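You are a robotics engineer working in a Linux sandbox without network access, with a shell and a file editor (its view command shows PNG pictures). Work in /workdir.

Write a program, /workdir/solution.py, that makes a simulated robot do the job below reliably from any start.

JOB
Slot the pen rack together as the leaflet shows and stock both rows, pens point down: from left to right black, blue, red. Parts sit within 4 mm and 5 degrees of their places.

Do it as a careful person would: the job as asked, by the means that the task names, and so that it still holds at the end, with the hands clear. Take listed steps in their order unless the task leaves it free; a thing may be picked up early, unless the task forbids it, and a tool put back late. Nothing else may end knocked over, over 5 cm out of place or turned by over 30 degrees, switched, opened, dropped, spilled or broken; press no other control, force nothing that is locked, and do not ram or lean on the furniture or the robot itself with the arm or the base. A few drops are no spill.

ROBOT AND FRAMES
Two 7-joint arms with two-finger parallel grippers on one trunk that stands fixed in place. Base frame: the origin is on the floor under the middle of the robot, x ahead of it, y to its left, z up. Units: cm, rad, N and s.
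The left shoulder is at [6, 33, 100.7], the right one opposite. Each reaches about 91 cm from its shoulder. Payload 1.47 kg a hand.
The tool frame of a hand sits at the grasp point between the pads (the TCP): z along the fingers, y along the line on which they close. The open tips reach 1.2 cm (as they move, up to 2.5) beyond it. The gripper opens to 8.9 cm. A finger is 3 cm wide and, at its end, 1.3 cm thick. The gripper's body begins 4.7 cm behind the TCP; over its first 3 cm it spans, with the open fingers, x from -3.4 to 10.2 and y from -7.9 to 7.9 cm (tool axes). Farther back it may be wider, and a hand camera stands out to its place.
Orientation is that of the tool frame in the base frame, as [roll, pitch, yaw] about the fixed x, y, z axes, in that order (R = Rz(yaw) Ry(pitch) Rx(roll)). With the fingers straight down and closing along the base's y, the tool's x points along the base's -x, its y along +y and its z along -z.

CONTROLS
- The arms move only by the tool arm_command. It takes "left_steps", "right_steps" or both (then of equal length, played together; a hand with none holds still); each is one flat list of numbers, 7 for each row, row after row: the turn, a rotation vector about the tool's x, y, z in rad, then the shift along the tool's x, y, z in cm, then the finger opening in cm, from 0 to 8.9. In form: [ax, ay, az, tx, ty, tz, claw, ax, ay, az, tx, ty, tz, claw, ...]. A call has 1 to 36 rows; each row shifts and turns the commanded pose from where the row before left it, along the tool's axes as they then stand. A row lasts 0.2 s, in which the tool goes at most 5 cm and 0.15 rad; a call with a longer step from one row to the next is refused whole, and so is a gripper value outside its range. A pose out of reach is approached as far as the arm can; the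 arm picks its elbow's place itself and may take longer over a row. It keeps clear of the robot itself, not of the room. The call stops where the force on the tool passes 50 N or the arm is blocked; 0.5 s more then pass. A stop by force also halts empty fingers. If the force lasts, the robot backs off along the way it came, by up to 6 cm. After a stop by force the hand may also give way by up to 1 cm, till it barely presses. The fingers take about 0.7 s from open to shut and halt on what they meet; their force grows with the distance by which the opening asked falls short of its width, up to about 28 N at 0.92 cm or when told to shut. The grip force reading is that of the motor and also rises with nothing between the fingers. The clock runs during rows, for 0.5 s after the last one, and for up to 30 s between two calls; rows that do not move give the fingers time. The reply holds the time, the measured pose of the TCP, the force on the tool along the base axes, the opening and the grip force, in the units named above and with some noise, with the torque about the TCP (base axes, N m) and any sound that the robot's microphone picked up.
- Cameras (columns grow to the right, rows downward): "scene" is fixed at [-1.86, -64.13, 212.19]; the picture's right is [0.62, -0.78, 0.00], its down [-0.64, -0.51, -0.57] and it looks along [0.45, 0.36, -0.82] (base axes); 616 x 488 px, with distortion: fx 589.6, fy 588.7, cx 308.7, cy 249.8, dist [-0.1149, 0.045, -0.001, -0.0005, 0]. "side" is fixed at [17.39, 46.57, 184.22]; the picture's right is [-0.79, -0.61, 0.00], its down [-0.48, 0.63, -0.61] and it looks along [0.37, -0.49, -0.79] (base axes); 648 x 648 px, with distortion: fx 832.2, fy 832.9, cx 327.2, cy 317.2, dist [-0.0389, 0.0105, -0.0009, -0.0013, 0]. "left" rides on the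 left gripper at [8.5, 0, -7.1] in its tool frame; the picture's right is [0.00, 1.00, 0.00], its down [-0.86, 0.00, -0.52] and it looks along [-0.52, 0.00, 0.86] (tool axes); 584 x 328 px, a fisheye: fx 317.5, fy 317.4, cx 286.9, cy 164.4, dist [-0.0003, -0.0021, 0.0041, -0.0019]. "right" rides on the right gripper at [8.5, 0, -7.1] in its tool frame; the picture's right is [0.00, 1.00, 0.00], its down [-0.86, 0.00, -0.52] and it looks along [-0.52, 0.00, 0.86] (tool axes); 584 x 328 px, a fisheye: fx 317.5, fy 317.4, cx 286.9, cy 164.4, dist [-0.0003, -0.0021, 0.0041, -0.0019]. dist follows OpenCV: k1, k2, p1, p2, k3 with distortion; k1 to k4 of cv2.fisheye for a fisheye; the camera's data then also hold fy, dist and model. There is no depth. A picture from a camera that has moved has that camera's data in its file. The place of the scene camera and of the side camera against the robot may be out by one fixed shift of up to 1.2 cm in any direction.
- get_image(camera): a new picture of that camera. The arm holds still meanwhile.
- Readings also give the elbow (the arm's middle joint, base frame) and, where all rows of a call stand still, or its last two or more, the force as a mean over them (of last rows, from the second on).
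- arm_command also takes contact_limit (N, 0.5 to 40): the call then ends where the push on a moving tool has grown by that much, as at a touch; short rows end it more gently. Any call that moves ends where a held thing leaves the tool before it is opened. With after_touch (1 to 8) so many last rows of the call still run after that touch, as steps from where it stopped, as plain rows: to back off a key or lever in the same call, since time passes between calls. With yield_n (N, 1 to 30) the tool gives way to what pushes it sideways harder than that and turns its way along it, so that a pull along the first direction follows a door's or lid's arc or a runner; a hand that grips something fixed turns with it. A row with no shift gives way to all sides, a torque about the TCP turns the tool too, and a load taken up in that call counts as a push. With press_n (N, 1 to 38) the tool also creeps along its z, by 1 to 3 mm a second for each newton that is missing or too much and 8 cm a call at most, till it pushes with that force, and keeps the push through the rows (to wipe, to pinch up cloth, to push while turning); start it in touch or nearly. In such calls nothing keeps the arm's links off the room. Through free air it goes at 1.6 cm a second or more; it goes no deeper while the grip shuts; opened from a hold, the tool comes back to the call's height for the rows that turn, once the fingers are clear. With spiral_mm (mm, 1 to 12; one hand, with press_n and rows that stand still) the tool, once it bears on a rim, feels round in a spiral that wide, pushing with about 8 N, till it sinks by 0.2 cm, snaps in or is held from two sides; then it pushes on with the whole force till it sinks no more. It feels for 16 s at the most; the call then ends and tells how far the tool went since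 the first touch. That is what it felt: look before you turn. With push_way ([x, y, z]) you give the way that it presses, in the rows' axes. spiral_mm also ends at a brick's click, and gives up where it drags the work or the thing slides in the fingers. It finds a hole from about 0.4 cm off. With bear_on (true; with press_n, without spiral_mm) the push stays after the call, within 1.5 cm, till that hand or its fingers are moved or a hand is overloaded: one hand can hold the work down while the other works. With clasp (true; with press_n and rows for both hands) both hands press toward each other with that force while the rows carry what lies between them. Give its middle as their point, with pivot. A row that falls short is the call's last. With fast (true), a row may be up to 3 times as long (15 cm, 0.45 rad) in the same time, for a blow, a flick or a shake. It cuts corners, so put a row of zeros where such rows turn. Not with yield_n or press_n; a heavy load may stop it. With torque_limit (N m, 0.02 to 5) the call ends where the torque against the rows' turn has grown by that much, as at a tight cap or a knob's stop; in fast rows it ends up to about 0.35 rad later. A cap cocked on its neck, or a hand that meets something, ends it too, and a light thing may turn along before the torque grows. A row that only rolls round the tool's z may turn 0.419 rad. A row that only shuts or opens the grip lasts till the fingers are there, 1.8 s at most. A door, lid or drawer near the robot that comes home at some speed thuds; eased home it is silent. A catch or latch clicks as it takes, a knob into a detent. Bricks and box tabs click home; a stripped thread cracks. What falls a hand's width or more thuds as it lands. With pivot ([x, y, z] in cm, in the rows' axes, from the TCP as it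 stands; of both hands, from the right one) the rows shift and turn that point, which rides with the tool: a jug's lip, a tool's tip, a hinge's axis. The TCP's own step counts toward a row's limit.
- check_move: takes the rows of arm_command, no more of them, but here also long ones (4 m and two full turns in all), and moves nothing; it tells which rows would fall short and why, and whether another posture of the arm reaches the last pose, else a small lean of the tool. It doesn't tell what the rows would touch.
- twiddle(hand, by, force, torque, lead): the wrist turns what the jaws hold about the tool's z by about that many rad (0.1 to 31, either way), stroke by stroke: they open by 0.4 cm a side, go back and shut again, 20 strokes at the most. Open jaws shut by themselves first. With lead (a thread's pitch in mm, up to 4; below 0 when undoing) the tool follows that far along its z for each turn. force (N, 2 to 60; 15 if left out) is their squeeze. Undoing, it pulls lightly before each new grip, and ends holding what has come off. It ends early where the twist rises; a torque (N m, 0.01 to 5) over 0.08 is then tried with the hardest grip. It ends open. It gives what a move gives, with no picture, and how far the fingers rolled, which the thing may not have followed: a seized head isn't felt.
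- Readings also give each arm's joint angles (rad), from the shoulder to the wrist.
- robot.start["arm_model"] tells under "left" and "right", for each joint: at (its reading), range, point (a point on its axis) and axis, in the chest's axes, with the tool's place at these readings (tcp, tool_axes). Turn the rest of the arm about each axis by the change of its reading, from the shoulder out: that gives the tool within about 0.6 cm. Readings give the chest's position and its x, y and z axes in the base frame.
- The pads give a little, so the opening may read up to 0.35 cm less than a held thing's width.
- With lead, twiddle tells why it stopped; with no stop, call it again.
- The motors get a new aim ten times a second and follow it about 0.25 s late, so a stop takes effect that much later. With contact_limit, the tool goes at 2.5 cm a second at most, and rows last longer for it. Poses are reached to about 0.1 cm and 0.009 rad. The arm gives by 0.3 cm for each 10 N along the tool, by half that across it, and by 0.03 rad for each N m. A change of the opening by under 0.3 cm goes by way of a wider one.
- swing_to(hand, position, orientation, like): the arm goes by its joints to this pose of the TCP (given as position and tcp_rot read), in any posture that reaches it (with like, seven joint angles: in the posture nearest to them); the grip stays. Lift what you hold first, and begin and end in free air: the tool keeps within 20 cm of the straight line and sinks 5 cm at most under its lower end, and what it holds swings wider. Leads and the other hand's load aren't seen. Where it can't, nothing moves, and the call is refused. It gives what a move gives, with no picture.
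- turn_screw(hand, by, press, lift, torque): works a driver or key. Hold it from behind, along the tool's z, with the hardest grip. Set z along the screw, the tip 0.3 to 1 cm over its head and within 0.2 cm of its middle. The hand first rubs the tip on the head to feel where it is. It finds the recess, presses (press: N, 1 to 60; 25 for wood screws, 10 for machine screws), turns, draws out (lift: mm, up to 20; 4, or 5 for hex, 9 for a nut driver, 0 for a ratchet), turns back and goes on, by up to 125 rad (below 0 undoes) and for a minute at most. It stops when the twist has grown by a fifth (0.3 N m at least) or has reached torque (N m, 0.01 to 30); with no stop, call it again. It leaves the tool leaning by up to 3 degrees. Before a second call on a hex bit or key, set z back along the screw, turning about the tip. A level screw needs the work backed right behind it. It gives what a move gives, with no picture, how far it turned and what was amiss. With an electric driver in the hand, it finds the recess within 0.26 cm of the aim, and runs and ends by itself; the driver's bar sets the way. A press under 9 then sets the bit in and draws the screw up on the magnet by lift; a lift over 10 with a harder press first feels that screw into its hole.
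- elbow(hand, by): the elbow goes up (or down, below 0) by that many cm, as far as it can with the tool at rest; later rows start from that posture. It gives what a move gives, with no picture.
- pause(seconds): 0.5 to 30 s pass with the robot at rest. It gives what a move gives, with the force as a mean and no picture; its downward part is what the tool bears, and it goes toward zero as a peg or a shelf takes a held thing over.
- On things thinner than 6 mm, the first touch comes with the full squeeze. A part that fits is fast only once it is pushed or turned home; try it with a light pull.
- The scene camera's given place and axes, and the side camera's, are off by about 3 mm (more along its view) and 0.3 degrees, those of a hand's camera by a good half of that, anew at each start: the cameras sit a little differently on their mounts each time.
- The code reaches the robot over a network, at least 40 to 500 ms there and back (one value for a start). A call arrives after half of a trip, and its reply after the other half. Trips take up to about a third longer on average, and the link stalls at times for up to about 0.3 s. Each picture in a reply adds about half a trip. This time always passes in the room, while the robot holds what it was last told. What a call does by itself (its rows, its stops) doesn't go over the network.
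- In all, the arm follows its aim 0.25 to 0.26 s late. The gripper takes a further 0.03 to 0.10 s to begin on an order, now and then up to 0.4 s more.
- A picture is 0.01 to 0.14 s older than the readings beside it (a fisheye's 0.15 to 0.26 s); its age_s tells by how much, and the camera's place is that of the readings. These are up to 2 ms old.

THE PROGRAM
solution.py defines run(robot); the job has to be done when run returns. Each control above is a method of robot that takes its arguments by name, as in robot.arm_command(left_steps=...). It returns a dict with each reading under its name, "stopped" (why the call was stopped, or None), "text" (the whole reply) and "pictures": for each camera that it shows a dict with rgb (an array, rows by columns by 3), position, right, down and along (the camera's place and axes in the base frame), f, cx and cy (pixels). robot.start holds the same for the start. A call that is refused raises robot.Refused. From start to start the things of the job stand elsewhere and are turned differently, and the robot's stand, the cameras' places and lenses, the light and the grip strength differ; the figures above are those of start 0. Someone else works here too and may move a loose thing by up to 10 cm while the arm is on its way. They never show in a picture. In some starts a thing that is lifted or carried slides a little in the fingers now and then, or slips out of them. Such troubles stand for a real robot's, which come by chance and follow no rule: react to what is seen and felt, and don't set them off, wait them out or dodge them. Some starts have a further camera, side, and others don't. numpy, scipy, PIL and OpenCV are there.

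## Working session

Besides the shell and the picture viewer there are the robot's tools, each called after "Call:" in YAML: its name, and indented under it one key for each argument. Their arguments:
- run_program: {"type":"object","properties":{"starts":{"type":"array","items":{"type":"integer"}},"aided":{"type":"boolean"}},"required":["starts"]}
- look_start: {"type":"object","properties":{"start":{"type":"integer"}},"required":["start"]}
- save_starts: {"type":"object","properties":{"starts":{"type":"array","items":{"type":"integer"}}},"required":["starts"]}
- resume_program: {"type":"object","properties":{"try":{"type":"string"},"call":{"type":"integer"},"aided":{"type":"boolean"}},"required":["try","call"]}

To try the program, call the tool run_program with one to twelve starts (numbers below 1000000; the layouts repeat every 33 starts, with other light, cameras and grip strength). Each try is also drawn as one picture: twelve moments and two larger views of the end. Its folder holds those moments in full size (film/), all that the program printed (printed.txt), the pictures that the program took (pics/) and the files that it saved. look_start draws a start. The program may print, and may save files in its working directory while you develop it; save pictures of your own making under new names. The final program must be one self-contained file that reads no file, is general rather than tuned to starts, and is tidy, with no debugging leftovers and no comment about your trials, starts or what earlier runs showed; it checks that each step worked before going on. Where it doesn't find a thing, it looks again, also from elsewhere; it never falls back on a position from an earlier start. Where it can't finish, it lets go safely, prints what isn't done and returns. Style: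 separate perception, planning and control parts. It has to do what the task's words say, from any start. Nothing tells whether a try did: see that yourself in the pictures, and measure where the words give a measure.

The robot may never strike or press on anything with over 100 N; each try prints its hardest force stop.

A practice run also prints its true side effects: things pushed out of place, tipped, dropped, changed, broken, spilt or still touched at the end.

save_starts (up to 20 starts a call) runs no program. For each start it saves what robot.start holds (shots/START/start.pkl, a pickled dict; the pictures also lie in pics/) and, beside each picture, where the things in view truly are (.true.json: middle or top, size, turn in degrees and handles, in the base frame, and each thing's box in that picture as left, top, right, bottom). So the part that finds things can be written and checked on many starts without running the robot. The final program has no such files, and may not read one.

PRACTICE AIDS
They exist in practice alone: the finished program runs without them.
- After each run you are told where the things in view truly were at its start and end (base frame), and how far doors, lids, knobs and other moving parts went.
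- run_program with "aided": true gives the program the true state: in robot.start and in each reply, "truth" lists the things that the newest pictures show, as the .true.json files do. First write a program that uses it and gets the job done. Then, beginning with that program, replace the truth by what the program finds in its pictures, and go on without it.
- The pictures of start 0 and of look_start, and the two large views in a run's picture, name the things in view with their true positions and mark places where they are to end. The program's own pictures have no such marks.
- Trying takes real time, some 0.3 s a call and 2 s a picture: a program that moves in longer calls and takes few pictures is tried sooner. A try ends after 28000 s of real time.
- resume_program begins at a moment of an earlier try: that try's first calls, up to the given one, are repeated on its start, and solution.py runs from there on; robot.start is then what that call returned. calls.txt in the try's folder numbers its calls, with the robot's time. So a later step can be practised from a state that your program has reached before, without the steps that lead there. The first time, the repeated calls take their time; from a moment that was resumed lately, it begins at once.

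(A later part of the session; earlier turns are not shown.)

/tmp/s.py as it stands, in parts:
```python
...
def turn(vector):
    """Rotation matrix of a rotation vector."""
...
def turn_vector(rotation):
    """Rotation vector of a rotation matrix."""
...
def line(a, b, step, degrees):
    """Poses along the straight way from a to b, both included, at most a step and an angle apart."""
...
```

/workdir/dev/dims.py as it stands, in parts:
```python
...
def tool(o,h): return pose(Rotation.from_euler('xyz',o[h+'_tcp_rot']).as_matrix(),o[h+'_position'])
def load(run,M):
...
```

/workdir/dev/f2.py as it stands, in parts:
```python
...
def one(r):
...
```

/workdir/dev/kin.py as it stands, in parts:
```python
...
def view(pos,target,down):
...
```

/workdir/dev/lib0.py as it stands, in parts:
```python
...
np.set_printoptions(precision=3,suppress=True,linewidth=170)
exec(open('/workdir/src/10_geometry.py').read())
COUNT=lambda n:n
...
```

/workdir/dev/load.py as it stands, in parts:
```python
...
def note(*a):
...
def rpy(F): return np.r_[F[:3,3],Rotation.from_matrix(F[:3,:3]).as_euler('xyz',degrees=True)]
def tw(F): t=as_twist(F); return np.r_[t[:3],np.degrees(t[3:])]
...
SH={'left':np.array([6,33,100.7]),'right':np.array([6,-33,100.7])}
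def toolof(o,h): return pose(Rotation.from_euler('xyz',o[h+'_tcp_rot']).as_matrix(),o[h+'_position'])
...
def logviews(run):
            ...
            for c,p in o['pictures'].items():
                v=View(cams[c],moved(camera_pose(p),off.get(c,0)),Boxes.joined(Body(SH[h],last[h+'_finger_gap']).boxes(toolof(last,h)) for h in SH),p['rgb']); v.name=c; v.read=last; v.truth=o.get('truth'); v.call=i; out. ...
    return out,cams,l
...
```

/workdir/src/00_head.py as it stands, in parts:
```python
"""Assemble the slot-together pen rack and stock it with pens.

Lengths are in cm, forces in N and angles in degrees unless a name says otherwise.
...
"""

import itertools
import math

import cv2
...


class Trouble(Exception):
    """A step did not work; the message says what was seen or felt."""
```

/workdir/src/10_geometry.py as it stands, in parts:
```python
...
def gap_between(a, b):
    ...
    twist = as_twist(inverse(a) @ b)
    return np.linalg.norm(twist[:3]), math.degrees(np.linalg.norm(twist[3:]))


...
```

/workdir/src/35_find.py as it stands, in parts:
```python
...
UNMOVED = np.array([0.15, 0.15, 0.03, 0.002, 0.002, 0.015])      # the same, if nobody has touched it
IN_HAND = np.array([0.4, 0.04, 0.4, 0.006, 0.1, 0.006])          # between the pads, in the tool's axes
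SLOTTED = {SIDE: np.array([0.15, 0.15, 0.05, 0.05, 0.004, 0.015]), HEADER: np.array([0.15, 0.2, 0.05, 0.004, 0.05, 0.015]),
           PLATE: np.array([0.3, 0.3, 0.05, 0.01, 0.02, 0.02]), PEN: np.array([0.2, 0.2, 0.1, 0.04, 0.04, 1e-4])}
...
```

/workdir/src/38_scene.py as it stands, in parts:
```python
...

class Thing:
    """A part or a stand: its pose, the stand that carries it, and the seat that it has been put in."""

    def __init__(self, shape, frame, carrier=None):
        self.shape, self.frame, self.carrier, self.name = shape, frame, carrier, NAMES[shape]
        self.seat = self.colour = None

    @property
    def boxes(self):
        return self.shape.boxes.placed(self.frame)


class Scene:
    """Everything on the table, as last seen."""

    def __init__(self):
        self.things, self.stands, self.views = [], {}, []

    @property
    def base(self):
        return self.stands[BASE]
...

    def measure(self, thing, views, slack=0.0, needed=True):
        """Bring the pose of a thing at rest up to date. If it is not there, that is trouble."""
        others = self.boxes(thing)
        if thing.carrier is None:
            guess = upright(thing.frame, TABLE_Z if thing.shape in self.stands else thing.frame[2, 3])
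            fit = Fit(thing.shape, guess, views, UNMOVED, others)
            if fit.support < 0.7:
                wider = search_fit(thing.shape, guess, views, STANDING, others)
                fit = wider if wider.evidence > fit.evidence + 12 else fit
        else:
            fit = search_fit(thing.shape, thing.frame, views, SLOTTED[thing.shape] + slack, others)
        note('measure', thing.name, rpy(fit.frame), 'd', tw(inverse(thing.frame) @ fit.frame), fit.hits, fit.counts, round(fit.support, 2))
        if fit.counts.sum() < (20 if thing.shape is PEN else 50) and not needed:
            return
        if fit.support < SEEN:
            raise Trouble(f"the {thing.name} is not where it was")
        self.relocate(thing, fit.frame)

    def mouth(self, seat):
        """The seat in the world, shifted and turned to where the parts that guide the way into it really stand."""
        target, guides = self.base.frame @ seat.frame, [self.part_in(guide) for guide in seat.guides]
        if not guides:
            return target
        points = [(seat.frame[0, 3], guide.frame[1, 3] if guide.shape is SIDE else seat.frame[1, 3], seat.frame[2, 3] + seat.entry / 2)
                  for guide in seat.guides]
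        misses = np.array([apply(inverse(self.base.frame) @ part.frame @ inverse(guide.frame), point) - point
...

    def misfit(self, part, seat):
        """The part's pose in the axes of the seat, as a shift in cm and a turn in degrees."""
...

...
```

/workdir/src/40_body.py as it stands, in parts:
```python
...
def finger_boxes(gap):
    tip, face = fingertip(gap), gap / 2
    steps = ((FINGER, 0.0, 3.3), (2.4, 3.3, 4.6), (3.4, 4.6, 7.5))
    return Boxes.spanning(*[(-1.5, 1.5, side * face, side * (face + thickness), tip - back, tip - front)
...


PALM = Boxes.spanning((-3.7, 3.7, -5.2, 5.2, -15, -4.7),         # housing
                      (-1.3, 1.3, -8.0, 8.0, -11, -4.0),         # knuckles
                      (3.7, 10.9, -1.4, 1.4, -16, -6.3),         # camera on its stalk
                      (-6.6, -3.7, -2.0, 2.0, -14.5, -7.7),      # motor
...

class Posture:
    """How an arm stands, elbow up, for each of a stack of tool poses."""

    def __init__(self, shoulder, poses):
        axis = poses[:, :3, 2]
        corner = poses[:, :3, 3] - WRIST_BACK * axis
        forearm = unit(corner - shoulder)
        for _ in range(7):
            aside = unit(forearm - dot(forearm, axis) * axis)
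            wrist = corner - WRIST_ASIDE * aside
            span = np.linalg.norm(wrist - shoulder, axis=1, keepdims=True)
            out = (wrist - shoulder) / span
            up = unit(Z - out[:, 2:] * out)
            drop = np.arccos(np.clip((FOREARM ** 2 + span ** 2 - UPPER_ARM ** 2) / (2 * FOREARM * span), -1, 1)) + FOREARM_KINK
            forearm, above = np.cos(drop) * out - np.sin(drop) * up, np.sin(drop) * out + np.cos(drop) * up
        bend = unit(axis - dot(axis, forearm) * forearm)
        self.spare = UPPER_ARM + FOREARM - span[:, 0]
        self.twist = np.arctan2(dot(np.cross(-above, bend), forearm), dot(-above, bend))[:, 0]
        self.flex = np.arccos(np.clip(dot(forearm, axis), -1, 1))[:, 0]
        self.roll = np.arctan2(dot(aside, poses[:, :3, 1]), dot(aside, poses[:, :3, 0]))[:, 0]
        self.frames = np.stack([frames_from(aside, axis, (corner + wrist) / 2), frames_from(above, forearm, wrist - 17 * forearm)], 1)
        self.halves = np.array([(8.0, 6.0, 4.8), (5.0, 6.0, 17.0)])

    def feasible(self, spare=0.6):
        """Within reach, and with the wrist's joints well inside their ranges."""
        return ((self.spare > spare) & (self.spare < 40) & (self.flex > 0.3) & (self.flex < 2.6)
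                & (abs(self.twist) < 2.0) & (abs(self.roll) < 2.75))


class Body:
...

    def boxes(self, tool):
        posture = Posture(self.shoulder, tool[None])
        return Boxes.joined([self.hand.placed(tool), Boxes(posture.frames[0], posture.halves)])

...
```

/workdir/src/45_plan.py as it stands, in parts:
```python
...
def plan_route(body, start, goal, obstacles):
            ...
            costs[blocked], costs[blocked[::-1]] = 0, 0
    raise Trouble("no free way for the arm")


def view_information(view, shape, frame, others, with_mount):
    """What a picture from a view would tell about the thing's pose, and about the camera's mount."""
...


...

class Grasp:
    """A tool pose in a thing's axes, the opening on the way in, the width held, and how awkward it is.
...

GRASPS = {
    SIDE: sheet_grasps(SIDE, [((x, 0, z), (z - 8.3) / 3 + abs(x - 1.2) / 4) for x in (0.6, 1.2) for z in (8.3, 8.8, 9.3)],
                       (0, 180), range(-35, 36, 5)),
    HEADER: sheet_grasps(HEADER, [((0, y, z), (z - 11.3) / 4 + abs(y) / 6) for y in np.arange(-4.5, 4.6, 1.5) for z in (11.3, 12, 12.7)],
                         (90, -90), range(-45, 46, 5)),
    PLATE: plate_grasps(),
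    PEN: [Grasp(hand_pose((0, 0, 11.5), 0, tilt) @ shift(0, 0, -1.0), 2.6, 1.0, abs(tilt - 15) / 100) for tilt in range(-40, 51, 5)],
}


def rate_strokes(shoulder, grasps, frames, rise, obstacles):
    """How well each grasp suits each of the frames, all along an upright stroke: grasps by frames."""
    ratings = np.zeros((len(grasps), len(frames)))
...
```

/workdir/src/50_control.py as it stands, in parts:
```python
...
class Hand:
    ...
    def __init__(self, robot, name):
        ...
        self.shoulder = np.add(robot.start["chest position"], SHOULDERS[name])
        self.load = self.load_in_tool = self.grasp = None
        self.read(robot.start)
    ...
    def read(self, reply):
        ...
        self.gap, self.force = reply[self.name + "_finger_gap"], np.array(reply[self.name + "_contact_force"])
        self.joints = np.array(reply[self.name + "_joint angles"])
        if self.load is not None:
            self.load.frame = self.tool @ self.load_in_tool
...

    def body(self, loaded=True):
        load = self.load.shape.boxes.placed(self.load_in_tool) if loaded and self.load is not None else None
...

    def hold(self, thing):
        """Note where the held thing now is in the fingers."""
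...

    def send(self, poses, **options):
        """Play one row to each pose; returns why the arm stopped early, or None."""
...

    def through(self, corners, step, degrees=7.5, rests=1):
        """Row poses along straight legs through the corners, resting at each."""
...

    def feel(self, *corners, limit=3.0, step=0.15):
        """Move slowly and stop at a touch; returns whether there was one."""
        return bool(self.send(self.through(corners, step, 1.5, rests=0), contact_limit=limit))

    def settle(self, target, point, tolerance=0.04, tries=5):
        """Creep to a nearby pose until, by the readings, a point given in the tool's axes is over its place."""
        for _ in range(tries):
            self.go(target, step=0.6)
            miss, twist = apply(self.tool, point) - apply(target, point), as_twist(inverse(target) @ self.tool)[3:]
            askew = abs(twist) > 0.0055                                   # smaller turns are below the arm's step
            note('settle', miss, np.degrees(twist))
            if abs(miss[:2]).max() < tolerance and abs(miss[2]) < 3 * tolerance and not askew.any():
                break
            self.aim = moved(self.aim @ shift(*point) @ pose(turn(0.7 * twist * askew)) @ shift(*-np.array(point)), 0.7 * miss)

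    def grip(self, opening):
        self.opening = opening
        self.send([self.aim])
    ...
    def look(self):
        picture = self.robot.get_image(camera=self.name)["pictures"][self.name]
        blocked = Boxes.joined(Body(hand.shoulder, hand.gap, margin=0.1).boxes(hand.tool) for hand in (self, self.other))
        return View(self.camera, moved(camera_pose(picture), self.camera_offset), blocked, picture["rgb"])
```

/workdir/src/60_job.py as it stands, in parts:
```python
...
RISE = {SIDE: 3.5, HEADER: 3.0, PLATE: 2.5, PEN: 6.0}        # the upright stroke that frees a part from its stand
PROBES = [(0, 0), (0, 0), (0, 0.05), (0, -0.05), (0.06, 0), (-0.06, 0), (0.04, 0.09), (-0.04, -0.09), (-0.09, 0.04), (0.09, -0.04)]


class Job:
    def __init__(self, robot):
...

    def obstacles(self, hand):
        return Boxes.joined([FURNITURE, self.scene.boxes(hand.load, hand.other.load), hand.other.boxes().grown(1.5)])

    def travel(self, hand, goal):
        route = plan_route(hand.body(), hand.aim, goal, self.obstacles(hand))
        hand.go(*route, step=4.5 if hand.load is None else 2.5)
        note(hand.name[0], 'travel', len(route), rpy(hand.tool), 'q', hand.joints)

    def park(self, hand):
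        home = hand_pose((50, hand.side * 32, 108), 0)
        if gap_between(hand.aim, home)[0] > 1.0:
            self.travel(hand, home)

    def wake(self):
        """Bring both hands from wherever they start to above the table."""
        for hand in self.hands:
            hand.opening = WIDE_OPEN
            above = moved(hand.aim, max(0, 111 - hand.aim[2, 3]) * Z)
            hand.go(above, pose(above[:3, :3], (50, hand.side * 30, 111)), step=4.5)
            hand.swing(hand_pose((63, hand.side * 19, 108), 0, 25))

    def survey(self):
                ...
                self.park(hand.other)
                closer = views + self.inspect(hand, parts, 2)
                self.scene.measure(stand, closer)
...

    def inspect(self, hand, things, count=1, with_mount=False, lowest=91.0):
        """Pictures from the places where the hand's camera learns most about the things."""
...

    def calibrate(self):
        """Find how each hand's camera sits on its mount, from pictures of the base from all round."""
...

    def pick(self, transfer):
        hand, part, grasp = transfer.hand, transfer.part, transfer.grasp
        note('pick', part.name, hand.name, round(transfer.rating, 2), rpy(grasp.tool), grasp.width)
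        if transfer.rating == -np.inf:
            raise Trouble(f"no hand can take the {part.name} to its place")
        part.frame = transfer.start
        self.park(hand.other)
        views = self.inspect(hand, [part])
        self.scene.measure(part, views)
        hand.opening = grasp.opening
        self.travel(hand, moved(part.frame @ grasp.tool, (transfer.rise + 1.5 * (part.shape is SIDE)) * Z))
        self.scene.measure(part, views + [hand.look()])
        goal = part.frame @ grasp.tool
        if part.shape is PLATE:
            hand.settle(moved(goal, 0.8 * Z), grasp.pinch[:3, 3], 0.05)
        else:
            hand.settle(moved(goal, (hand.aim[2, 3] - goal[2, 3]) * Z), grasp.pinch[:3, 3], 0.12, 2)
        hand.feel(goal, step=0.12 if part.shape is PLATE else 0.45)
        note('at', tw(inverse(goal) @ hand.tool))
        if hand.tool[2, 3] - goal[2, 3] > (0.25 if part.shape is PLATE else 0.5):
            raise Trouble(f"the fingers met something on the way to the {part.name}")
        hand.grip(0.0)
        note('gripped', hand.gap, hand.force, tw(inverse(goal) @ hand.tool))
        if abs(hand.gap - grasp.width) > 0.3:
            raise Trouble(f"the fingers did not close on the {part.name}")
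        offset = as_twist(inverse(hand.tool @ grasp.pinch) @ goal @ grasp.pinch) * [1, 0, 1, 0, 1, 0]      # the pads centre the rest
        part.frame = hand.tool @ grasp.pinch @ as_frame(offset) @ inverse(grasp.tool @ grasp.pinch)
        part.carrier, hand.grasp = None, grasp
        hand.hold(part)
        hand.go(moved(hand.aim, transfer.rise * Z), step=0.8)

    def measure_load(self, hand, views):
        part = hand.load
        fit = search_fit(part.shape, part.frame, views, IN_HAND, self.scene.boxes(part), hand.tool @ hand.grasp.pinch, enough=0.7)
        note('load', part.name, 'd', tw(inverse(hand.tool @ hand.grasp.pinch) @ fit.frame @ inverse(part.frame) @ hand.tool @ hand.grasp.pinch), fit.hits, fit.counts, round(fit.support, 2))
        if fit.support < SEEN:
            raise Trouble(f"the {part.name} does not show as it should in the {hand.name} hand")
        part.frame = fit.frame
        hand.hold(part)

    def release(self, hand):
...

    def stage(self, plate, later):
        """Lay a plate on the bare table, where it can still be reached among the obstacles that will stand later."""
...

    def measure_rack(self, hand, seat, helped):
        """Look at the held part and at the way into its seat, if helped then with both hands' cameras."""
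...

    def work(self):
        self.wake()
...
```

```bash
cd /workdir && cat > dev/q1.py <<'E'
exec(open('/workdir/dev/load.py').read())
l=pickle.load(open('/workdir/runs/013_start1/log.pkl','rb'))
print(l[83][2]['stopped']); 
aim=toolof(l[0][2],'left')
np.set_printoptions(precision=2); M=[]
for i,(n,k,o) in enumerate(l):
    if 'time' not in o: continue
    T=toolof(o,'left')
    if n=='swing_to' and k['hand']=='left': aim=pose(Rotation.from_euler('xyz',k['orientation']).as_matrix(),k['position'])
    if n=='arm_command' and 'left_steps' in k:
        rows=np.reshape(k['left_steps'],(-1,7)); P=[aim]
        for r in rows: P.append(P[-1]@pose(turn(r[:3]),r[3:6]))
        aim=P[-1]
        if o['stopped']:
            D=np.concatenate([line(a,b,0.005,0.05) for a,b in zip(P,P[1:])]); aim=D[np.linalg.norm(D[:,:3,3]-T[:3,3],axis=1).argmin()]
        m=np.r_[T[:3,3]-aim[:3,3],np.degrees(turn_vector(T[:3,:3]@aim[:3,:3].T))]
        if i<74 or o['stopped']: print(i,len(rows),'S' if o['stopped'] else ' ',m)
        if i>77: M.append(m)
print(np.mean(M,0),np.std(M,0))
E
python3 dev/q1.py | cut -c1-400
```

```text
stopped in row 8 (left hand): the force on the tool changed by as much as was asked; the commanded pose now lies on the row's line, as far along as the tool got
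1 6   [0.07 0.05 0.26 0.   0.   0.  ]
5 3   [ 0.    0.02  0.   -0.08 -0.15 -0.15]
7 7   [-0.22 -0.08  0.17 -0.11  0.1   0.04]
14 11   [-0.27  0.14  0.13  0.11 -0.14  0.1 ]
16 21   [-0.05  0.01  0.02  0.    0.02 -0.12]
18 33   [-0.03  0.16  0.17 -0.13  0.05 -0.27]
20 14   [ 0.04  0.15 -0.14 -0.21 -0.23 -0.29]
28 7   [-0.43  0.01  0.06 -0.29 -0.08 -0.09]
30 18   [ 0.11  0.13  0.06 -0.24 -0.27 -0.24]
32 15   [-0.04  0.28  0.04  0.02 -0.4  -0.29]
38 13   [ 0.11  0.11 -0.04 -0.27 -0.21 -0.25]
40 25   [ 0.15 -0.   -0.16 -0.06 -0.22 -0.55]
42 3   [ 0.2   0.09 -0.05 -0.08 -0.33 -0.18]
43 3   [ 0.11  0.1  -0.11 -0.08 -0.55 -0.18]
44 12   [ 0.14  0.05 -0.08 -0.2  -0.31 -0.18]
45 1   [ 0.13  0.06 -0.11 -0.2  -0.31 -0.18]
46 7   [ 0.13  0.   -0.02 -0.2  -0.31 -0.18]
48 23   [ 0.01  0.02  0.1  -0.21 -0.48 -0.13]
52 4   [-0.    0.02  0.09 -0.01 -0.14 -0.16]
53 3   [-0.03  0.06  0.11 -0.29 -0.37 -0.16]
54 3   [ 0.01 -0.   -0.   -0.29 -0.37 -0.16]
55 3   [-0.02  0.09  0.01 -0.18 -0.37 -0.16]
56 3   [-0.    0.03 -0.02 -0.18 -0.37 -0.16]
57 18 S [ 0.06  0.01  0.   -0.23 -0.14 -0.05]
58 1   [ 0.19  0.03 -0.03 -0.23 -0.14 -0.16]
59 6   [-0.01  0.05  0.03 -0.23 -0.14 -0.05]
60 7   [-0.09  0.01  0.04 -0.23 -0.14 -0.05]
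64 11   [ 0.01 -0.09  0.08  0.   -0.21 -0.38]
66 12   [ 0.15  0.01  0.   -0.1   0.06 -0.42]
68 3   [ 0.05 -0.03 -0.04 -0.33 -0.25 -0.11]
69 11   [ 0.05 -0.15  0.01 -0.33 -0.25 -0.11]
70 1   [ 0.04 -0.13 -0.   -0.33 -0.25 -0.11]
71 7   [ 0.17  0.04 -0.   -0.33 -0.25 -0.11]
73 26   [-0.07  0.02  0.02 -0.07 -0.45 -0.47]
83 18 S [-0.07 -0.    0.01  0.21 -0.62 -0.31]
87 16 S [-0.07 -0.02  0.   -0.04 -0.51 -0.47]
93 16 S [-0.11 -0.02 -0.   -0.12 -0.42 -0.34]
96 16 S [ 0.04  0.01 -0.    0.14 -0.78 -0.2 ]
102 16 S [-0.01 -0.01  0.   -0.04 -0.53 -0.34]
107 18 S [-0.03  0.04  0.   -0.17 -0.22 -0.48]
111 17 S [-0.02 -0.03 -0.    0.17 -0.61 -0.37]
117 18 S [-0.07  0.03  0.   -0.13 -0.25 -0.51]
122 18 S [ 0.   -0.07  0.   -0.02 -0.44 -0.32]
125 18 S [-0.03  0.08  0.   -0.03 -0.74 -0.46]
[-0.06  0.03 -0.   -0.02 -0.33 -0.35] [0.06 0.05 0.05 0.12 0.19 0.14]
```

```bash
cd /workdir && python3 - <<'E'
def sub(path, old, new):
    s=open(path).read(); assert s.count(old)==1, (path, s.count(old), old[:60]); open(path,'w').write(s.replace(old,new))
def cut(path, a, b, new):
    s=open(path).read(); i=s.index(a); j=s.index(b,i) if b else len(s); open(path,'w').write(s[:i]+new+s[j:])

# ---- find / scene
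p='src/35_find.py'
sub(p,'''IN_HAND = np.array([0.4, 0.04, 0.4, 0.006, 0.1, 0.006])          # between the pads, in the tool's axes
''','''IN_HAND = {SIDE: np.array([0.4, 0.04, 0.4, 0.006, 0.1, 0.006]), HEADER: np.array([0.4, 0.04, 0.4, 0.006, 0.1, 0.006]),
           PLATE: np.array([0.2, 0.04, 0.2, 0.012, 0.1, 0.012]), PEN: np.array([0.3, 0.1, 0.4, 0.01, 0.1, 0.01])}      # tool's axes
''')
p='src/38_scene.py'
cut(p,'class Thing:','class Scene:','''class Thing:
    """A part or a stand: its pose, the stand that carries it, the seat that it is in and the grasp that holds it."""

    def __init__(self, shape, frame, carrier=None):
        self.shape, self.frame, self.carrier, self.name = shape, frame, carrier, NAMES[shape]
        self.seat = self.grasp = self.colour = None

    @property
    def boxes(self):
        return self.shape.boxes.placed(self.frame)

    @property
    def doubt(self):
        """How far the pose may be out, and in which axes."""
        if self.grasp is not None:
            return IN_HAND[self.shape], self.frame @ self.grasp.tool @ self.grasp.pinch
        return UNMOVED if self.carrier is None else SLOTTED[self.shape], self.frame


''')
cut(p,'    def measure(self','    def misfit(','''    def measure(self, thing, views, slack=0.0, needed=True):
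        """Bring the pose of a thing up to date. If it is not there, that is trouble."""
        others, (spread, axes) = self.boxes(thing), thing.doubt
        if spread is UNMOVED:
            guess = upright(thing.frame, TABLE_Z if thing.shape in self.stands else thing.frame[2, 3])
            fit = Fit(thing.shape, guess, views, UNMOVED, others)
            if fit.support < 0.7:
                wider = search_fit(thing.shape, guess, views, STANDING, others)
                fit = wider if wider.evidence > fit.evidence + 12 else fit
        else:
            fit = search_fit(thing.shape, thing.frame, views, spread + slack, others, axes, enough=0.55 if thing.shape is PEN else 0.75)
        note('measure', thing.name, rpy(fit.frame), 'd', tw(inverse(axes) @ fit.frame @ inverse(thing.frame) @ axes), fit.hits, fit.counts, round(fit.support, 2))
        if fit.counts.sum() < (20 if thing.shape is PEN else 50) and not needed:
            return
        if fit.support < SEEN:
            raise Trouble(f"the {thing.name} is not where it was")
        self.relocate(thing, fit.frame)

    def mouths(self, seat):
        """Where the openings for a part's ends now are."""
        points = apply(moved(seat.frame, seat.entry * Z), seat.ends)
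        return np.array([apply(self.part_in(guide).frame @ inverse(guide.frame) if guide else self.base.frame, point)
                         for guide, point in zip(seat.guides, points)])

''')

# ---- body
p='src/40_body.py'
sub(p,"steps = ((FINGER, 0.0, 3.3), (2.4, 3.3, 4.6), (3.4, 4.6, 7.5))","steps = ((FINGER, 0.0, 3.3), (2.4, 3.3, 4.4), (3.6, 4.4, 7.5))")
sub(p,"(-1.3, 1.3, -8.0, 8.0, -11, -4.0),         # knuckles","(-1.4, 1.4, -8.5, 8.5, -11, -4.0),         # knuckles")
sub(p,"(3.7, 10.9, -1.4, 1.4, -16, -6.3), ","(3.7, 11.1, -1.4, 1.4, -16, -6.3), ")
cut(p,'class Posture:','    def feasible','''class Posture:
    """How an arm stands for each of a stack of tool poses, with its elbow turned toward a direction."""

    def __init__(self, shoulder, poses, toward=Z):
        axis = poses[:, :3, 2]
        corner = poses[:, :3, 3] - WRIST_BACK * axis
        forearm = unit(corner - shoulder)
        for _ in range(7):
            aside = unit(forearm - dot(forearm, axis) * axis)
            wrist = corner - WRIST_ASIDE * aside
            span = np.linalg.norm(wrist - shoulder, axis=1, keepdims=True)
            out = (wrist - shoulder) / span
            up = unit(toward - dot(out, toward) * out)
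            drop = np.arccos(np.clip((FOREARM ** 2 + span ** 2 - UPPER_ARM ** 2) / (2 * FOREARM * span), -1, 1))
            cosine, sine = np.cos(drop + FOREARM_KINK), np.sin(drop + FOREARM_KINK)
            forearm, above = cosine * out - sine * up, sine * out + cosine * up
        bend = unit(axis - dot(axis, forearm) * forearm)
        elbow = wrist - FOREARM * (np.cos(drop) * out - np.sin(drop) * up)
        self.spare = UPPER_ARM + FOREARM - span[:, 0]
        self.twist = np.arctan2(dot(np.cross(-above, bend), forearm), dot(-above, bend))[:, 0]
        self.flex = np.arccos(np.clip(dot(forearm, axis), -1, 1))[:, 0]
        self.roll = np.arctan2(dot(aside, poses[:, :3, 1]), dot(aside, poses[:, :3, 0]))[:, 0]
        self.frames = np.stack([frames_from(aside, axis, (corner + wrist) / 2), frames_from(above, forearm, wrist - 16 * forearm),
                                frames_from(np.cross(out, up), unit(elbow - shoulder), (shoulder + 2 * elbow) / 3)], 1)
        self.halves = np.array([(8.0, 6.0, 4.8), (5.5, 6.0, 20.0), (6.5, 6.5, 15.0)])

''')
sub(p,'''    def boxes(self, tool):
        posture = Posture(self.shoulder, tool[None])
''','''    def boxes(self, tool, elbow):
        posture = Posture(self.shoulder, tool[None], elbow - self.shoulder)
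''')

# ---- plan
p='src/45_plan.py'
cut(p,'def view_information','class Grasp:','''def view_information(view, thing, others, with_mount):
    """What a picture from a view tells about the thing's pose, and about the camera's mount."""
    outline = Outline(view, thing.shape, thing.frame, others, stride=3)
    world, _, slopes = outline.linearise(thing.frame)
    rows = np.hstack([twist_slopes(world, slopes, thing.doubt[1])] + [-twist_slopes(world, slopes, view.pose)] * with_mount)
    return 3 * rows.T @ (rows * outline.weight[:, None])


def plan_viewpoints(body, camera, tool, targets, views, obstacles, with_mount, lowest):
    """Tool poses, best first, from which a hand's camera adds most to what the views tell about the targets.

    The targets map each thing to the boxes that may hide it.
    """
    random, size = np.random.default_rng(len(views)), 6000
    centre = np.mean([thing.boxes.frames[:, :3, 3].mean(0) for thing in targets], 0)
    outward = unit(random.normal(size=(size, 3)))
    outward[:, 2] = 0.25 + abs(outward[:, 2])
    eyes = centre + unit(outward) * random.uniform(15, 32, (size, 1))
    along = unit(unit(centre - eyes) + 0.13 * random.normal(size=(size, 3)))
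    tools = frames_from(unit(np.cross(along, random.normal(size=(size, 3)))), along, eyes) @ inverse(CAMERA)
    posture = Posture(body.shoulder, tools)
    easy = posture.feasible(2.0) & (abs(posture.roll) < 2.3) & (abs(posture.twist) < 1.5)
    tools = tools[easy & (tools[:, 2, 2] < -0.3) & (tools[:, 2, 3] > lowest)][:1200]
    tools = tools[body.assess(tools, obstacles)[0] > 2.0][:130]
    doubts = np.array([gap_between(tool, option) @ np.array([0.01, 0.004]) for option in tools])
    for thing, others in targets.items():
        known = np.diag(np.concatenate([thing.doubt[0]] + [MOUNT_SPREAD] * with_mount) ** -2.0)
        known = known + sum(view_information(view, thing, others, with_mount) for view in views)
        floor = np.diag(np.tile(np.repeat([0.012, 0.0008], 3), 1 + with_mount) ** 2)      # no picture does better
        for index, option in enumerate(tools):
            gain = view_information(View(camera, option @ CAMERA, body.hand.placed(option)), thing, others, with_mount)
            doubts[index] += np.linalg.slogdet(np.linalg.inv(known + gain) + floor)[1] * (1 + (thing.grasp is not None))
    return tools[np.argsort(doubts)]


def line_up(home, ends, targets, lead):
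    """The pose nearest to home that points a part's ends at the targets, with the leading end right on its own."""
    swing = np.cross(unit(home[:3, :3] @ (ends[0] - ends[-1])), unit(targets[0] - targets[-1]))
    frame = pose(turn(swing)) @ home
    return moved(frame, targets[lead] - apply(frame, ends[lead]))


''')
cut(p,'GRASPS = {','def rate_strokes','''GRASPS = {
    SIDE: sheet_grasps(SIDE, [((x, 0, z), (z - 8.3) / 5 + abs(x - 1.2) / 4) for x in (0.6, 1.2, 1.9) for z in (8.3, 9.0, 9.7, 10.4)]
                       + [((5.2, 0, z), 1.5) for z in (12.0, 13.0)], (0, 180), range(-35, 36, 5)),
    HEADER: sheet_grasps(HEADER, [((0, y, z), (z - 11.3) / 4 + abs(y) / 6) for y in np.arange(-4.5, 4.6, 1.5) for z in (11.3, 12, 12.7)],
                         (90, -90), range(-45, 46, 5)),
    PLATE: plate_grasps(),
    PEN: [Grasp(hand_pose((0, 0, z), 0, tilt) @ shift(0, 0, -1.3), 2.4, 1.1, abs(tilt - 10) / 100 + (z - 11.2) / 4)
          for z in (11.2, 12.0) for tilt in range(-40, 51, 5)],
}


''')

# ---- control
p='src/50_control.py'
sub(p,"self.load = self.load_in_tool = self.grasp = None","self.load = self.load_in_tool = None")
sub(p,'''        self.joints = np.array(reply[self.name + "_joint angles"])
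''','''        self.joints, self.elbow = np.array(reply[self.name + "_joint angles"]), np.array(reply[self.name + "_elbow"])
''')
cut(p,'    def body(self','    def hold(','''    def body(self):
        return Body(self.shoulder, self.gap, None if self.load is None else self.load.shape.boxes.placed(self.load_in_tool))

    def boxes(self, margin=0.0):
        """The arm and the hand as they stand, without what the hand holds."""
        return Body(self.shoulder, self.gap, margin=margin).boxes(self.tool, self.elbow)

''')
cut(p,'    def send(self','    def through(','''    def rows(self, poses):
        """The argument that takes the hand from the first pose through the others."""
        twists = [as_twist(inverse(a) @ b) for a, b in zip(poses, poses[1:])]
        return {self.name + "_steps": [float(value) for twist in twists for value in (*twist[3:], *twist[:3], self.opening)]}

    def can_pass(self, corners):
        return "would fall short" not in self.robot.check_move(**self.rows([self.aim] + corners))["text"]

    def send(self, poses, **options):
        """Play one row to each pose; returns why the arm stopped early, or None."""
        for first in range(0, len(poses), 36):
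            path = [self.aim] + poses[first:first + 36]
            stopped, self.aim = self.call("arm_command", **self.rows(path), **options)["stopped"], path[-1]
            if stopped:                      # the commanded pose stays on its line, as far along as the tool got
                along = np.concatenate([line(a, b, 0.02, 0.2) for a, b in zip(path, path[1:])])
                self.aim = min(along, key=lambda frame: gap_between(frame, self.tool) @ np.array([1, 0.02]))
            if self.load is not None and self.gap < self.load.grasp.width - 0.35:
                lost, self.load = self.load, None
                raise Trouble(f"the {lost.name} has left the {self.name} hand")
            if stopped:
                return stopped
        return None

''')
cut(p,'    def feel(self','    def grip(','''    def feel(self, *corners, limit=3.0, step=0.15):
        """Move slowly and stop at a touch; returns whether there was one."""
        return bool(self.send(self.through(corners, step, 1.5, rests=0), contact_limit=limit))

    def trim(self, share):
        """Take it that a share of the gap between the commanded and the measured pose will last."""
        miss = as_twist(inverse(self.aim) @ self.tool)
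        note('trim', self.tool[:3, 3] - self.aim[:3, 3], np.degrees(self.aim[:3, :3] @ miss[3:]))
        self.aim = self.aim @ as_frame(share * miss)

    def settle(self, *corners, rounds=1):
        """Creep to a nearby pose; each round averages more of the arm's error away."""
        for done in range(rounds):
            self.go(*corners[-1 if done else 0:], step=0.6)
            self.trim(0.35 if rounds == 1 else 0.8 / (done + 1))

''')
sub(p,"blocked = Boxes.joined(Body(hand.shoulder, hand.gap, margin=0.1).boxes(hand.tool) for hand in (self, self.other))",
      "blocked = Boxes.joined(hand.boxes(0.1) for hand in (self, self.other))")

# ---- job
p='src/60_job.py'
cut(p,'PROBES =','class Job','''# Where to try, in turn, against an opening as seen: along it and across it in cm, and turned in degrees.
PROBES = [(0, 0, 0), (0, 0, 0), (0, 0.05, 0), (0, -0.05, 0), (0.06, 0, 0.25), (-0.06, 0, -0.25), (0, 0, 0), (0, 0.1, 0), (0, -0.1, 0),
          (-0.06, 0.03, 0.25), (0.06, -0.03, -0.25), (0, 0, 0), (0.11, 0.03, 0), (-0.11, -0.03, 0), (0, 0.15, 0), (0, -0.15, 0),
          (0.04, 0.06, -0.4), (-0.04, -0.06, 0.4)]
ENGAGED, POISED = 0.55, -0.27                # depths of an end that is safely in its opening, and just over it


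''')
cut(p,'    def obstacles(self','    def wake(','''    def obstacles(self, hand):
        return Boxes.joined([FURNITURE, self.scene.boxes(hand.load), hand.other.boxes().grown(2.0)])

    def travel(self, hand, goal):
        route = plan_route(hand.body(), hand.aim, goal, self.obstacles(hand))
        if not hand.can_pass(route):
            raise Blocked(f"the {hand.name} arm cannot follow its route")
        hand.go(*route, step=4.5 if hand.load is None else 2.5)
        note(hand.name[0], 'travel', len(route), rpy(hand.tool), 'q', hand.joints)

    def park(self, hand):
        """Take a hand up and aside, and its elbow back to the top."""
        home = hand_pose((50, hand.side * 32, 108), 0)
        if gap_between(hand.aim, home)[0] > 1.0:
            self.travel(hand, home)
        if abs(hand.joints[2]) > 0.3:
            hand.swing(home)
            note('swung', hand.joints)

''')
cut(p,'    def inspect(','    def calibrate(','''    def inspect(self, hand, things, count=1, known=(), with_mount=False, lowest=91.0):
        """Pictures from the places where the hand's camera adds most to what the known views tell about the things."""
        targets, views = {thing: Boxes.joined([self.scene.boxes(thing), hand.other.boxes()]) for thing in things}, []
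        for _ in range(count):
            options = plan_viewpoints(hand.body(), hand.camera, hand.aim, targets, [*known, *views], self.obstacles(hand), with_mount, lowest)
            for option in options[:12]:
                with contextlib.suppress(Blocked):
                    self.travel(hand, option)
                    break
                note('blocked', rpy(option))
            views.append(hand.look())
        return views

''')
sub(p,"closer = views + self.inspect(hand, parts, 2)","closer = views + self.inspect(hand, parts, 2, views)")
cut(p,'    def pick(','    def stage(','''    def pick(self, transfer):
        hand, part, grasp = transfer.hand, transfer.part, transfer.grasp
        note('pick', part.name, hand.name, round(transfer.rating, 2), rpy(grasp.tool), grasp.width)
        if transfer.rating == -np.inf:
            raise Trouble(f"no hand can take the {part.name} to its place")
        part.frame = transfer.start
        self.park(hand.other)
        if abs(hand.joints[2]) > 0.6:
            self.park(hand)
        views = self.inspect(hand, [part])
        self.scene.measure(part, views)
        hand.opening = grasp.opening
        self.travel(hand, moved(part.frame @ grasp.tool, (transfer.rise + 1.5 * (part.shape is SIDE)) * Z))
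        self.scene.measure(part, views + [hand.look()])
        goal = part.frame @ grasp.tool
        if part.shape is PLATE:
            hand.settle(moved(goal, 0.8 * Z), rounds=3)
        else:
            hand.settle(moved(goal, (hand.aim[2, 3] - goal[2, 3]) * part.frame[:3, 2]))
        hand.feel(goal, step=0.1 if part.shape is PLATE else 0.45)
        note('at', tw(inverse(goal) @ hand.tool))
        if hand.tool[2, 3] - goal[2, 3] > (0.25 if part.shape is PLATE else 0.5):
            raise Trouble(f"the fingers met something on the way to the {part.name}")
        hand.grip(0.0)
        note('gripped', hand.gap, hand.force, tw(inverse(goal) @ hand.tool))
        if abs(hand.gap - grasp.width) > 0.3:
            raise Trouble(f"the fingers did not close on the {part.name}")
        offset = as_twist(inverse(hand.tool @ grasp.pinch) @ goal @ grasp.pinch) * [1, 0, 1, 0, 1, 0]      # the pads centre the rest
        part.frame = hand.tool @ grasp.pinch @ as_frame(offset) @ inverse(grasp.tool @ grasp.pinch)
        part.carrier, part.grasp = None, grasp
        hand.hold(part)
        hand.go(moved(hand.aim, transfer.rise * part.frame[:3, 2]), step=0.8)

    def measure_load(self, hand, views):
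        self.scene.measure(hand.load, views)
        hand.hold(hand.load)

    def release(self, hand):
        """Open the fingers and take them up and away."""
        part, opening = hand.load, hand.load.grasp.opening
        hand.load = part.grasp = None
        hand.grip(opening)
        hand.go(moved(hand.aim, 0.8 * Z), step=0.2)
        hand.go(moved(hand.aim, (2.0 if part.shape is PLATE else 4.0) * Z), step=1.0)

''')
cut(p,'    def measure_rack(','    def work(','''    def measure_rack(self, hand, seat, helped, anew):
        """Look at the held part and at the way into its seat; if helped then also with the other hand, from a new place if asked."""
        rack, views = [self.scene.part_in(guide) for guide in seat.guides if guide] or [self.scene.base], [hand.look()]
        if helped and anew:
            self.seen_from += self.inspect(hand.other, [hand.load] + rack, 1, views + self.seen_from, lowest=82.0)
            views.append(self.seen_from[-1])
        elif helped:
            views.append(hand.other.look())
        for thing in {self.scene.base: 0, **dict.fromkeys(rack)}:
            self.scene.measure(thing, views, needed=False)
        self.measure_load(hand, views)

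    def engage(self, hand, seat, turned, lead, start, finish):
        """Peck until the leading end of the held part is in its opening; start and finish are depths for all ends."""
        part, ends = hand.load, apply(inverse(turned), seat.ends)
        for attempt, (along, across, yaw) in enumerate(PROBES):
            self.measure_rack(hand, seat, part.shape is not PEN or attempt > 0, not self.seen_from or attempt % 6 == 5)
            home, mouths = self.scene.base.frame @ seat.frame, self.scene.mouths(seat)
            mouths = mouths + (along * X + across * Y - math.radians(yaw) * seat.ends[:, :1] * Y) @ home[:3, :3].T
            above, inside = (hand.tool_for(line_up(home @ turned, ends, mouths - np.outer(depths, Z), lead)) for depths in (start, finish))
            hand.settle(*[moved(hand.aim, 0.2 * Z)] * (attempt > 0), above, rounds=1 if attempt or lead else 3)
            touched = hand.feel(inside, limit=2.0, step=0.25 if part.shape is PEN else 0.07)
            depth = (mouths - apply(part.frame, ends))[lead, 2]
            note('peck', attempt, lead, 'depth', round(depth, 2), (apply(part.frame, ends) - self.scene.mouths(seat)) @ home[:3, :3], hand.force)
            if not touched or depth > ENGAGED - 0.2:
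                return
            hand.trim(0.25)
            start = np.add(start, min(depth, 0.0) + POISED - start[lead]) if lead == 0 else start

        raise Trouble(f"the {seat.name} does not go in")

    def insert(self, hand, seat, turned):
        """Lower the held part into its seat. A part that spans both side panels goes in one end after the other."""
        part, self.seen_from = hand.load, []
        skew = np.array([0, POISED - ENGAGED] if seat.shape in (PLATE, HEADER) else [0] * len(seat.ends))
        self.engage(hand, seat, turned, 0, seat.entry - seat.clear + POISED + skew, ENGAGED + skew)
        if skew.any():
            self.engage(hand, seat, turned, 1, ENGAGED + skew, ENGAGED + 0 * skew)
        for limit in (3.0, 6.0, 10.0):
            home = self.scene.base.frame @ seat.frame @ turned
            hand.feel(hand.tool_for(moved(home, 0.4 * Z)), limit=limit, step=0.3 if part.shape is PEN else 0.15)
            hand.feel(hand.tool_for(moved(home, -0.5 * Z)), limit=limit, step=0.1)
            note('home', limit, tw(inverse(home) @ part.frame), hand.force)
            if part.frame[2, 3] - home[2, 3] < 0.2:
                return
            self.measure_rack(hand, seat, bool(self.seen_from), False)
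        raise Trouble(f"the {seat.name} does not go all the way in")

    def fill(self, seat):
        parts = [part for part in self.scene.loose(seat.shape) if part.colour == seat.colour]
        if not parts:
            raise Trouble(f"no part for the {seat.name} is to be seen")
        home, hover = self.scene.base.frame @ seat.frame, seat.clear + 1.2
        transfer = self.best_transfer(parts, [home], hover)
        hand, part = transfer.hand, transfer.part
        self.pick(transfer)
        self.measure_load(hand, [hand.look()])
        self.travel(hand, hand.tool_for(moved(transfer.goal, hover * Z)))
        self.insert(hand, seat, inverse(home) @ transfer.goal)
        part.carrier, part.seat = self.scene.base, seat
        self.release(hand)
        views = [each.look() for each in self.hands if each is hand or self.seen_from]
        self.scene.measure(self.scene.base, views, needed=False)
        self.scene.measure(part, views, UNSEATED, needed=False)
        note('SEATED', seat.name, *self.scene.misfit(part, seat))

''')
sub('src/00_head.py','import itertools','import contextlib\nimport itertools')
sub('src/00_head.py','''felt."""
''','''felt."""


class Blocked(Trouble):
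    """An arm has no way to where it should go; nothing has moved."""
''')
sub('src/45_plan.py','raise Trouble("no free way for the arm")','raise Blocked("there is no free way for the arm")')
sub('src/10_geometry.py','    return np.linalg.norm(twist[:3]), math.degrees(np.linalg.norm(twist[3:]))\n','    return np.array([np.linalg.norm(twist[:3]), math.degrees(np.linalg.norm(twist[3:]))])\n')
sub('dev/load.py',"Body(SH[h],last[h+'_finger_gap']).boxes(toolof(last,h))","Body(SH[h],last[h+'_finger_gap']).boxes(toolof(last,h),np.array(last[h+'_elbow']))")
E
cat dev/f2.py; OMP_NUM_THREADS=1 timeout 500 python3 dev/f2.py 2>&1 | tail -32 | cut -c1-200
```

```text
__name__='x'
exec(open('/workdir/dev/f1.py').read())
runs=sys.argv[1:] or sorted(os.path.basename(p) for p in glob.glob('runs/009*')+glob.glob('runs/012*'))
DEBUG=len(runs)<3
SUP={}
_n=note
def note(*a):
    _n(*a)
    if a[0]=='stand': SUP.setdefault('s',[]).append(a[2][-1])
    if a[0] in('slot','pen'): SUP.setdefault(a[0],[]).append(a[-1])
def one(r):
    SUP.clear()
    V,c,l=logviews(r); V=V[:4]; T=truth(l); t=time.process_time()
    try: S=Scene(); S.survey(V,[])
    except Exception as e: return f'{r} FAIL {e!r}'
    s=f'{r} cpu {time.process_time()-t:.0f}'
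    names={'base':'pen rack base','header':'header panel','pen':'click pen'}
    for th in S.things:
        if th.name=='leaflet': continue
        mid={'side panel':6.2,'header':6.25,'pen':7.1,'base':2.7,'panel holder':1,'pen block':2.5}.get(th.name,0)
        p=apply(th.frame,(0,0,mid)); C=[t for t in T if t['name']==names.get(th.name,th.name)]
        d=min([np.linalg.norm(p-t['centre']) for t in C],default=-1)
        s+=f" {(th.colour or th.name.split()[-1])[:3]} {d*100:.0f}"
    return s+' | '+' '.join(str((np.array(v)*100).astype(int)) for v in SUP.values())
import multiprocessing as mp, __main__
one.__module__='__main__'
with mp.get_context('fork').Pool(2) as P:
    for s in P.imap(one,runs): print(s)
009_start0 cpu 19 bas 12 hol 11 pan 11 pan 16 hea 9 blo 10 red 9 bla 12 blu 28 blu 28 red 11 bla 6 pla 9 pla 11 | [96 86 83] [91 75 92] [55 51 76 66 66 69]
009_start10 cpu 19 bas 7 hol 6 pan 7 pan 5 hea 10 blo 7 red 21 bla 21 blu 15 blu 14 red 23 bla 29 pla 8 pla 10 | [93 88 83] [93 90 77] [66 57 76 76 56 81]
009_start11 cpu 19 bas 8 hol 4 pan 7 pan 2 hea 10 blo 11 red 15 bla 12 blu 24 blu 24 red 28 bla 19 pla 17 pla 21 | [96 77 82] [86 66 96] [74 51 79 74 64 78]
009_start13 cpu 18 bas 6 hol 8 pan 9 pan 10 hea 3 blo 7 red 22 bla 17 blu 14 blu 13 red 26 pen 18 pla 12 pla 9 | [92 68 86] [83 79 96] [65 48 70 68 52 66]
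009_start16 cpu 19 bas 16 hol 11 pan 12 pan 14 hea 11 blo 16 red 12 bla 31 blu 30 blu 19 red 11 bla 21 pla 14 pla 16 | [93 90 80] [81 86 86] [64 69 69 72 63 70]
009_start2 cpu 19 bas 22 hol 18 pan 27 pan 17 hea 14 blo 13 red 19 bla 29 blu 31 blu 45 red 13 bla 30 pla 18 pla 11 | [92 93 80] [88 88 81] [64 56 70 75 59 67]
009_start20 cpu 19 bas 24 hol 9 pan 18 pan 13 hea 17 blo 12 red 24 bla 27 blu 42 blu 24 red 32 bla 34 pla 19 pla 15 | [94 86 87] [73 74 95] [62 39 76 73 53 66]
009_start24 cpu 19 bas 10 hol 17 pan 22 pan 18 hea 22 blo 10 red 24 bla 14 blu 7 blu 15 red 22 bla 25 pla 18 pla 16 | [93 70 71] [92 70 80] [65 53 72 71 49 69]
009_start29 cpu 19 bas 5 hol 9 pan 5 pan 8 hea 15 blo 5 red 27 bla 13 blu 8 blu 14 red 18 bla 21 pla 14 pla 15 | [94 72 84] [88 80 82] [70 60 71 78 62 70]
009_start31 cpu 18 bas 2 hol 5 pan 7 pan 7 hea 8 blo 11 red 16 bla 13 blu 17 blu 14 red 16 bla 3 pla 12 pla 10 | [91 83 79] [87 86 92] [60 65 80 63 56 65]
009_start4 cpu 18 bas 26 hol 14 pan 17 pan 19 hea 16 blo 23 red 28 bla 24 blu 34 blu 33 red 29 bla 40 pla 31 pla 27 | [94 74 89] [91 93 86] [71 65 62 72 55 69]
009_start6 cpu 19 bas 17 hol 18 pan 24 pan 19 hea 22 blo 12 red 14 bla 30 blu 17 blu 22 red 24 bla 19 pla 21 pla 23 | [93 82 89] [82 84 94] [66 59 67 76 51 57]
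012_start1 cpu 19 bas 4 hol 10 pan 8 pan 13 hea 5 blo 7 red 12 bla 11 blu 8 blu 15 red 40 bla 20 pla 9 pla 5 | [91 89 61] [72 73 95] [62 61 67 70 52 65]
012_start13 cpu 19 bas 7 hol 5 pan 5 pan 6 hea 8 blo 7 red 23 bla 25 blu 15 blu 12 red 36 pen 19 pla 16 pla 13 | [92 64 85] [85 75 94] [68 53 70 70 50 73]
012_start2 cpu 19 bas 28 hol 23 pan 58 pan 22 hea 20 blo 26 red 24 bla 37 blu 34 blu 42 red 19 bla 33 pla 24 pla 14 | [93 92 85] [75 90 81] [62 52 63 76 69 64]
```

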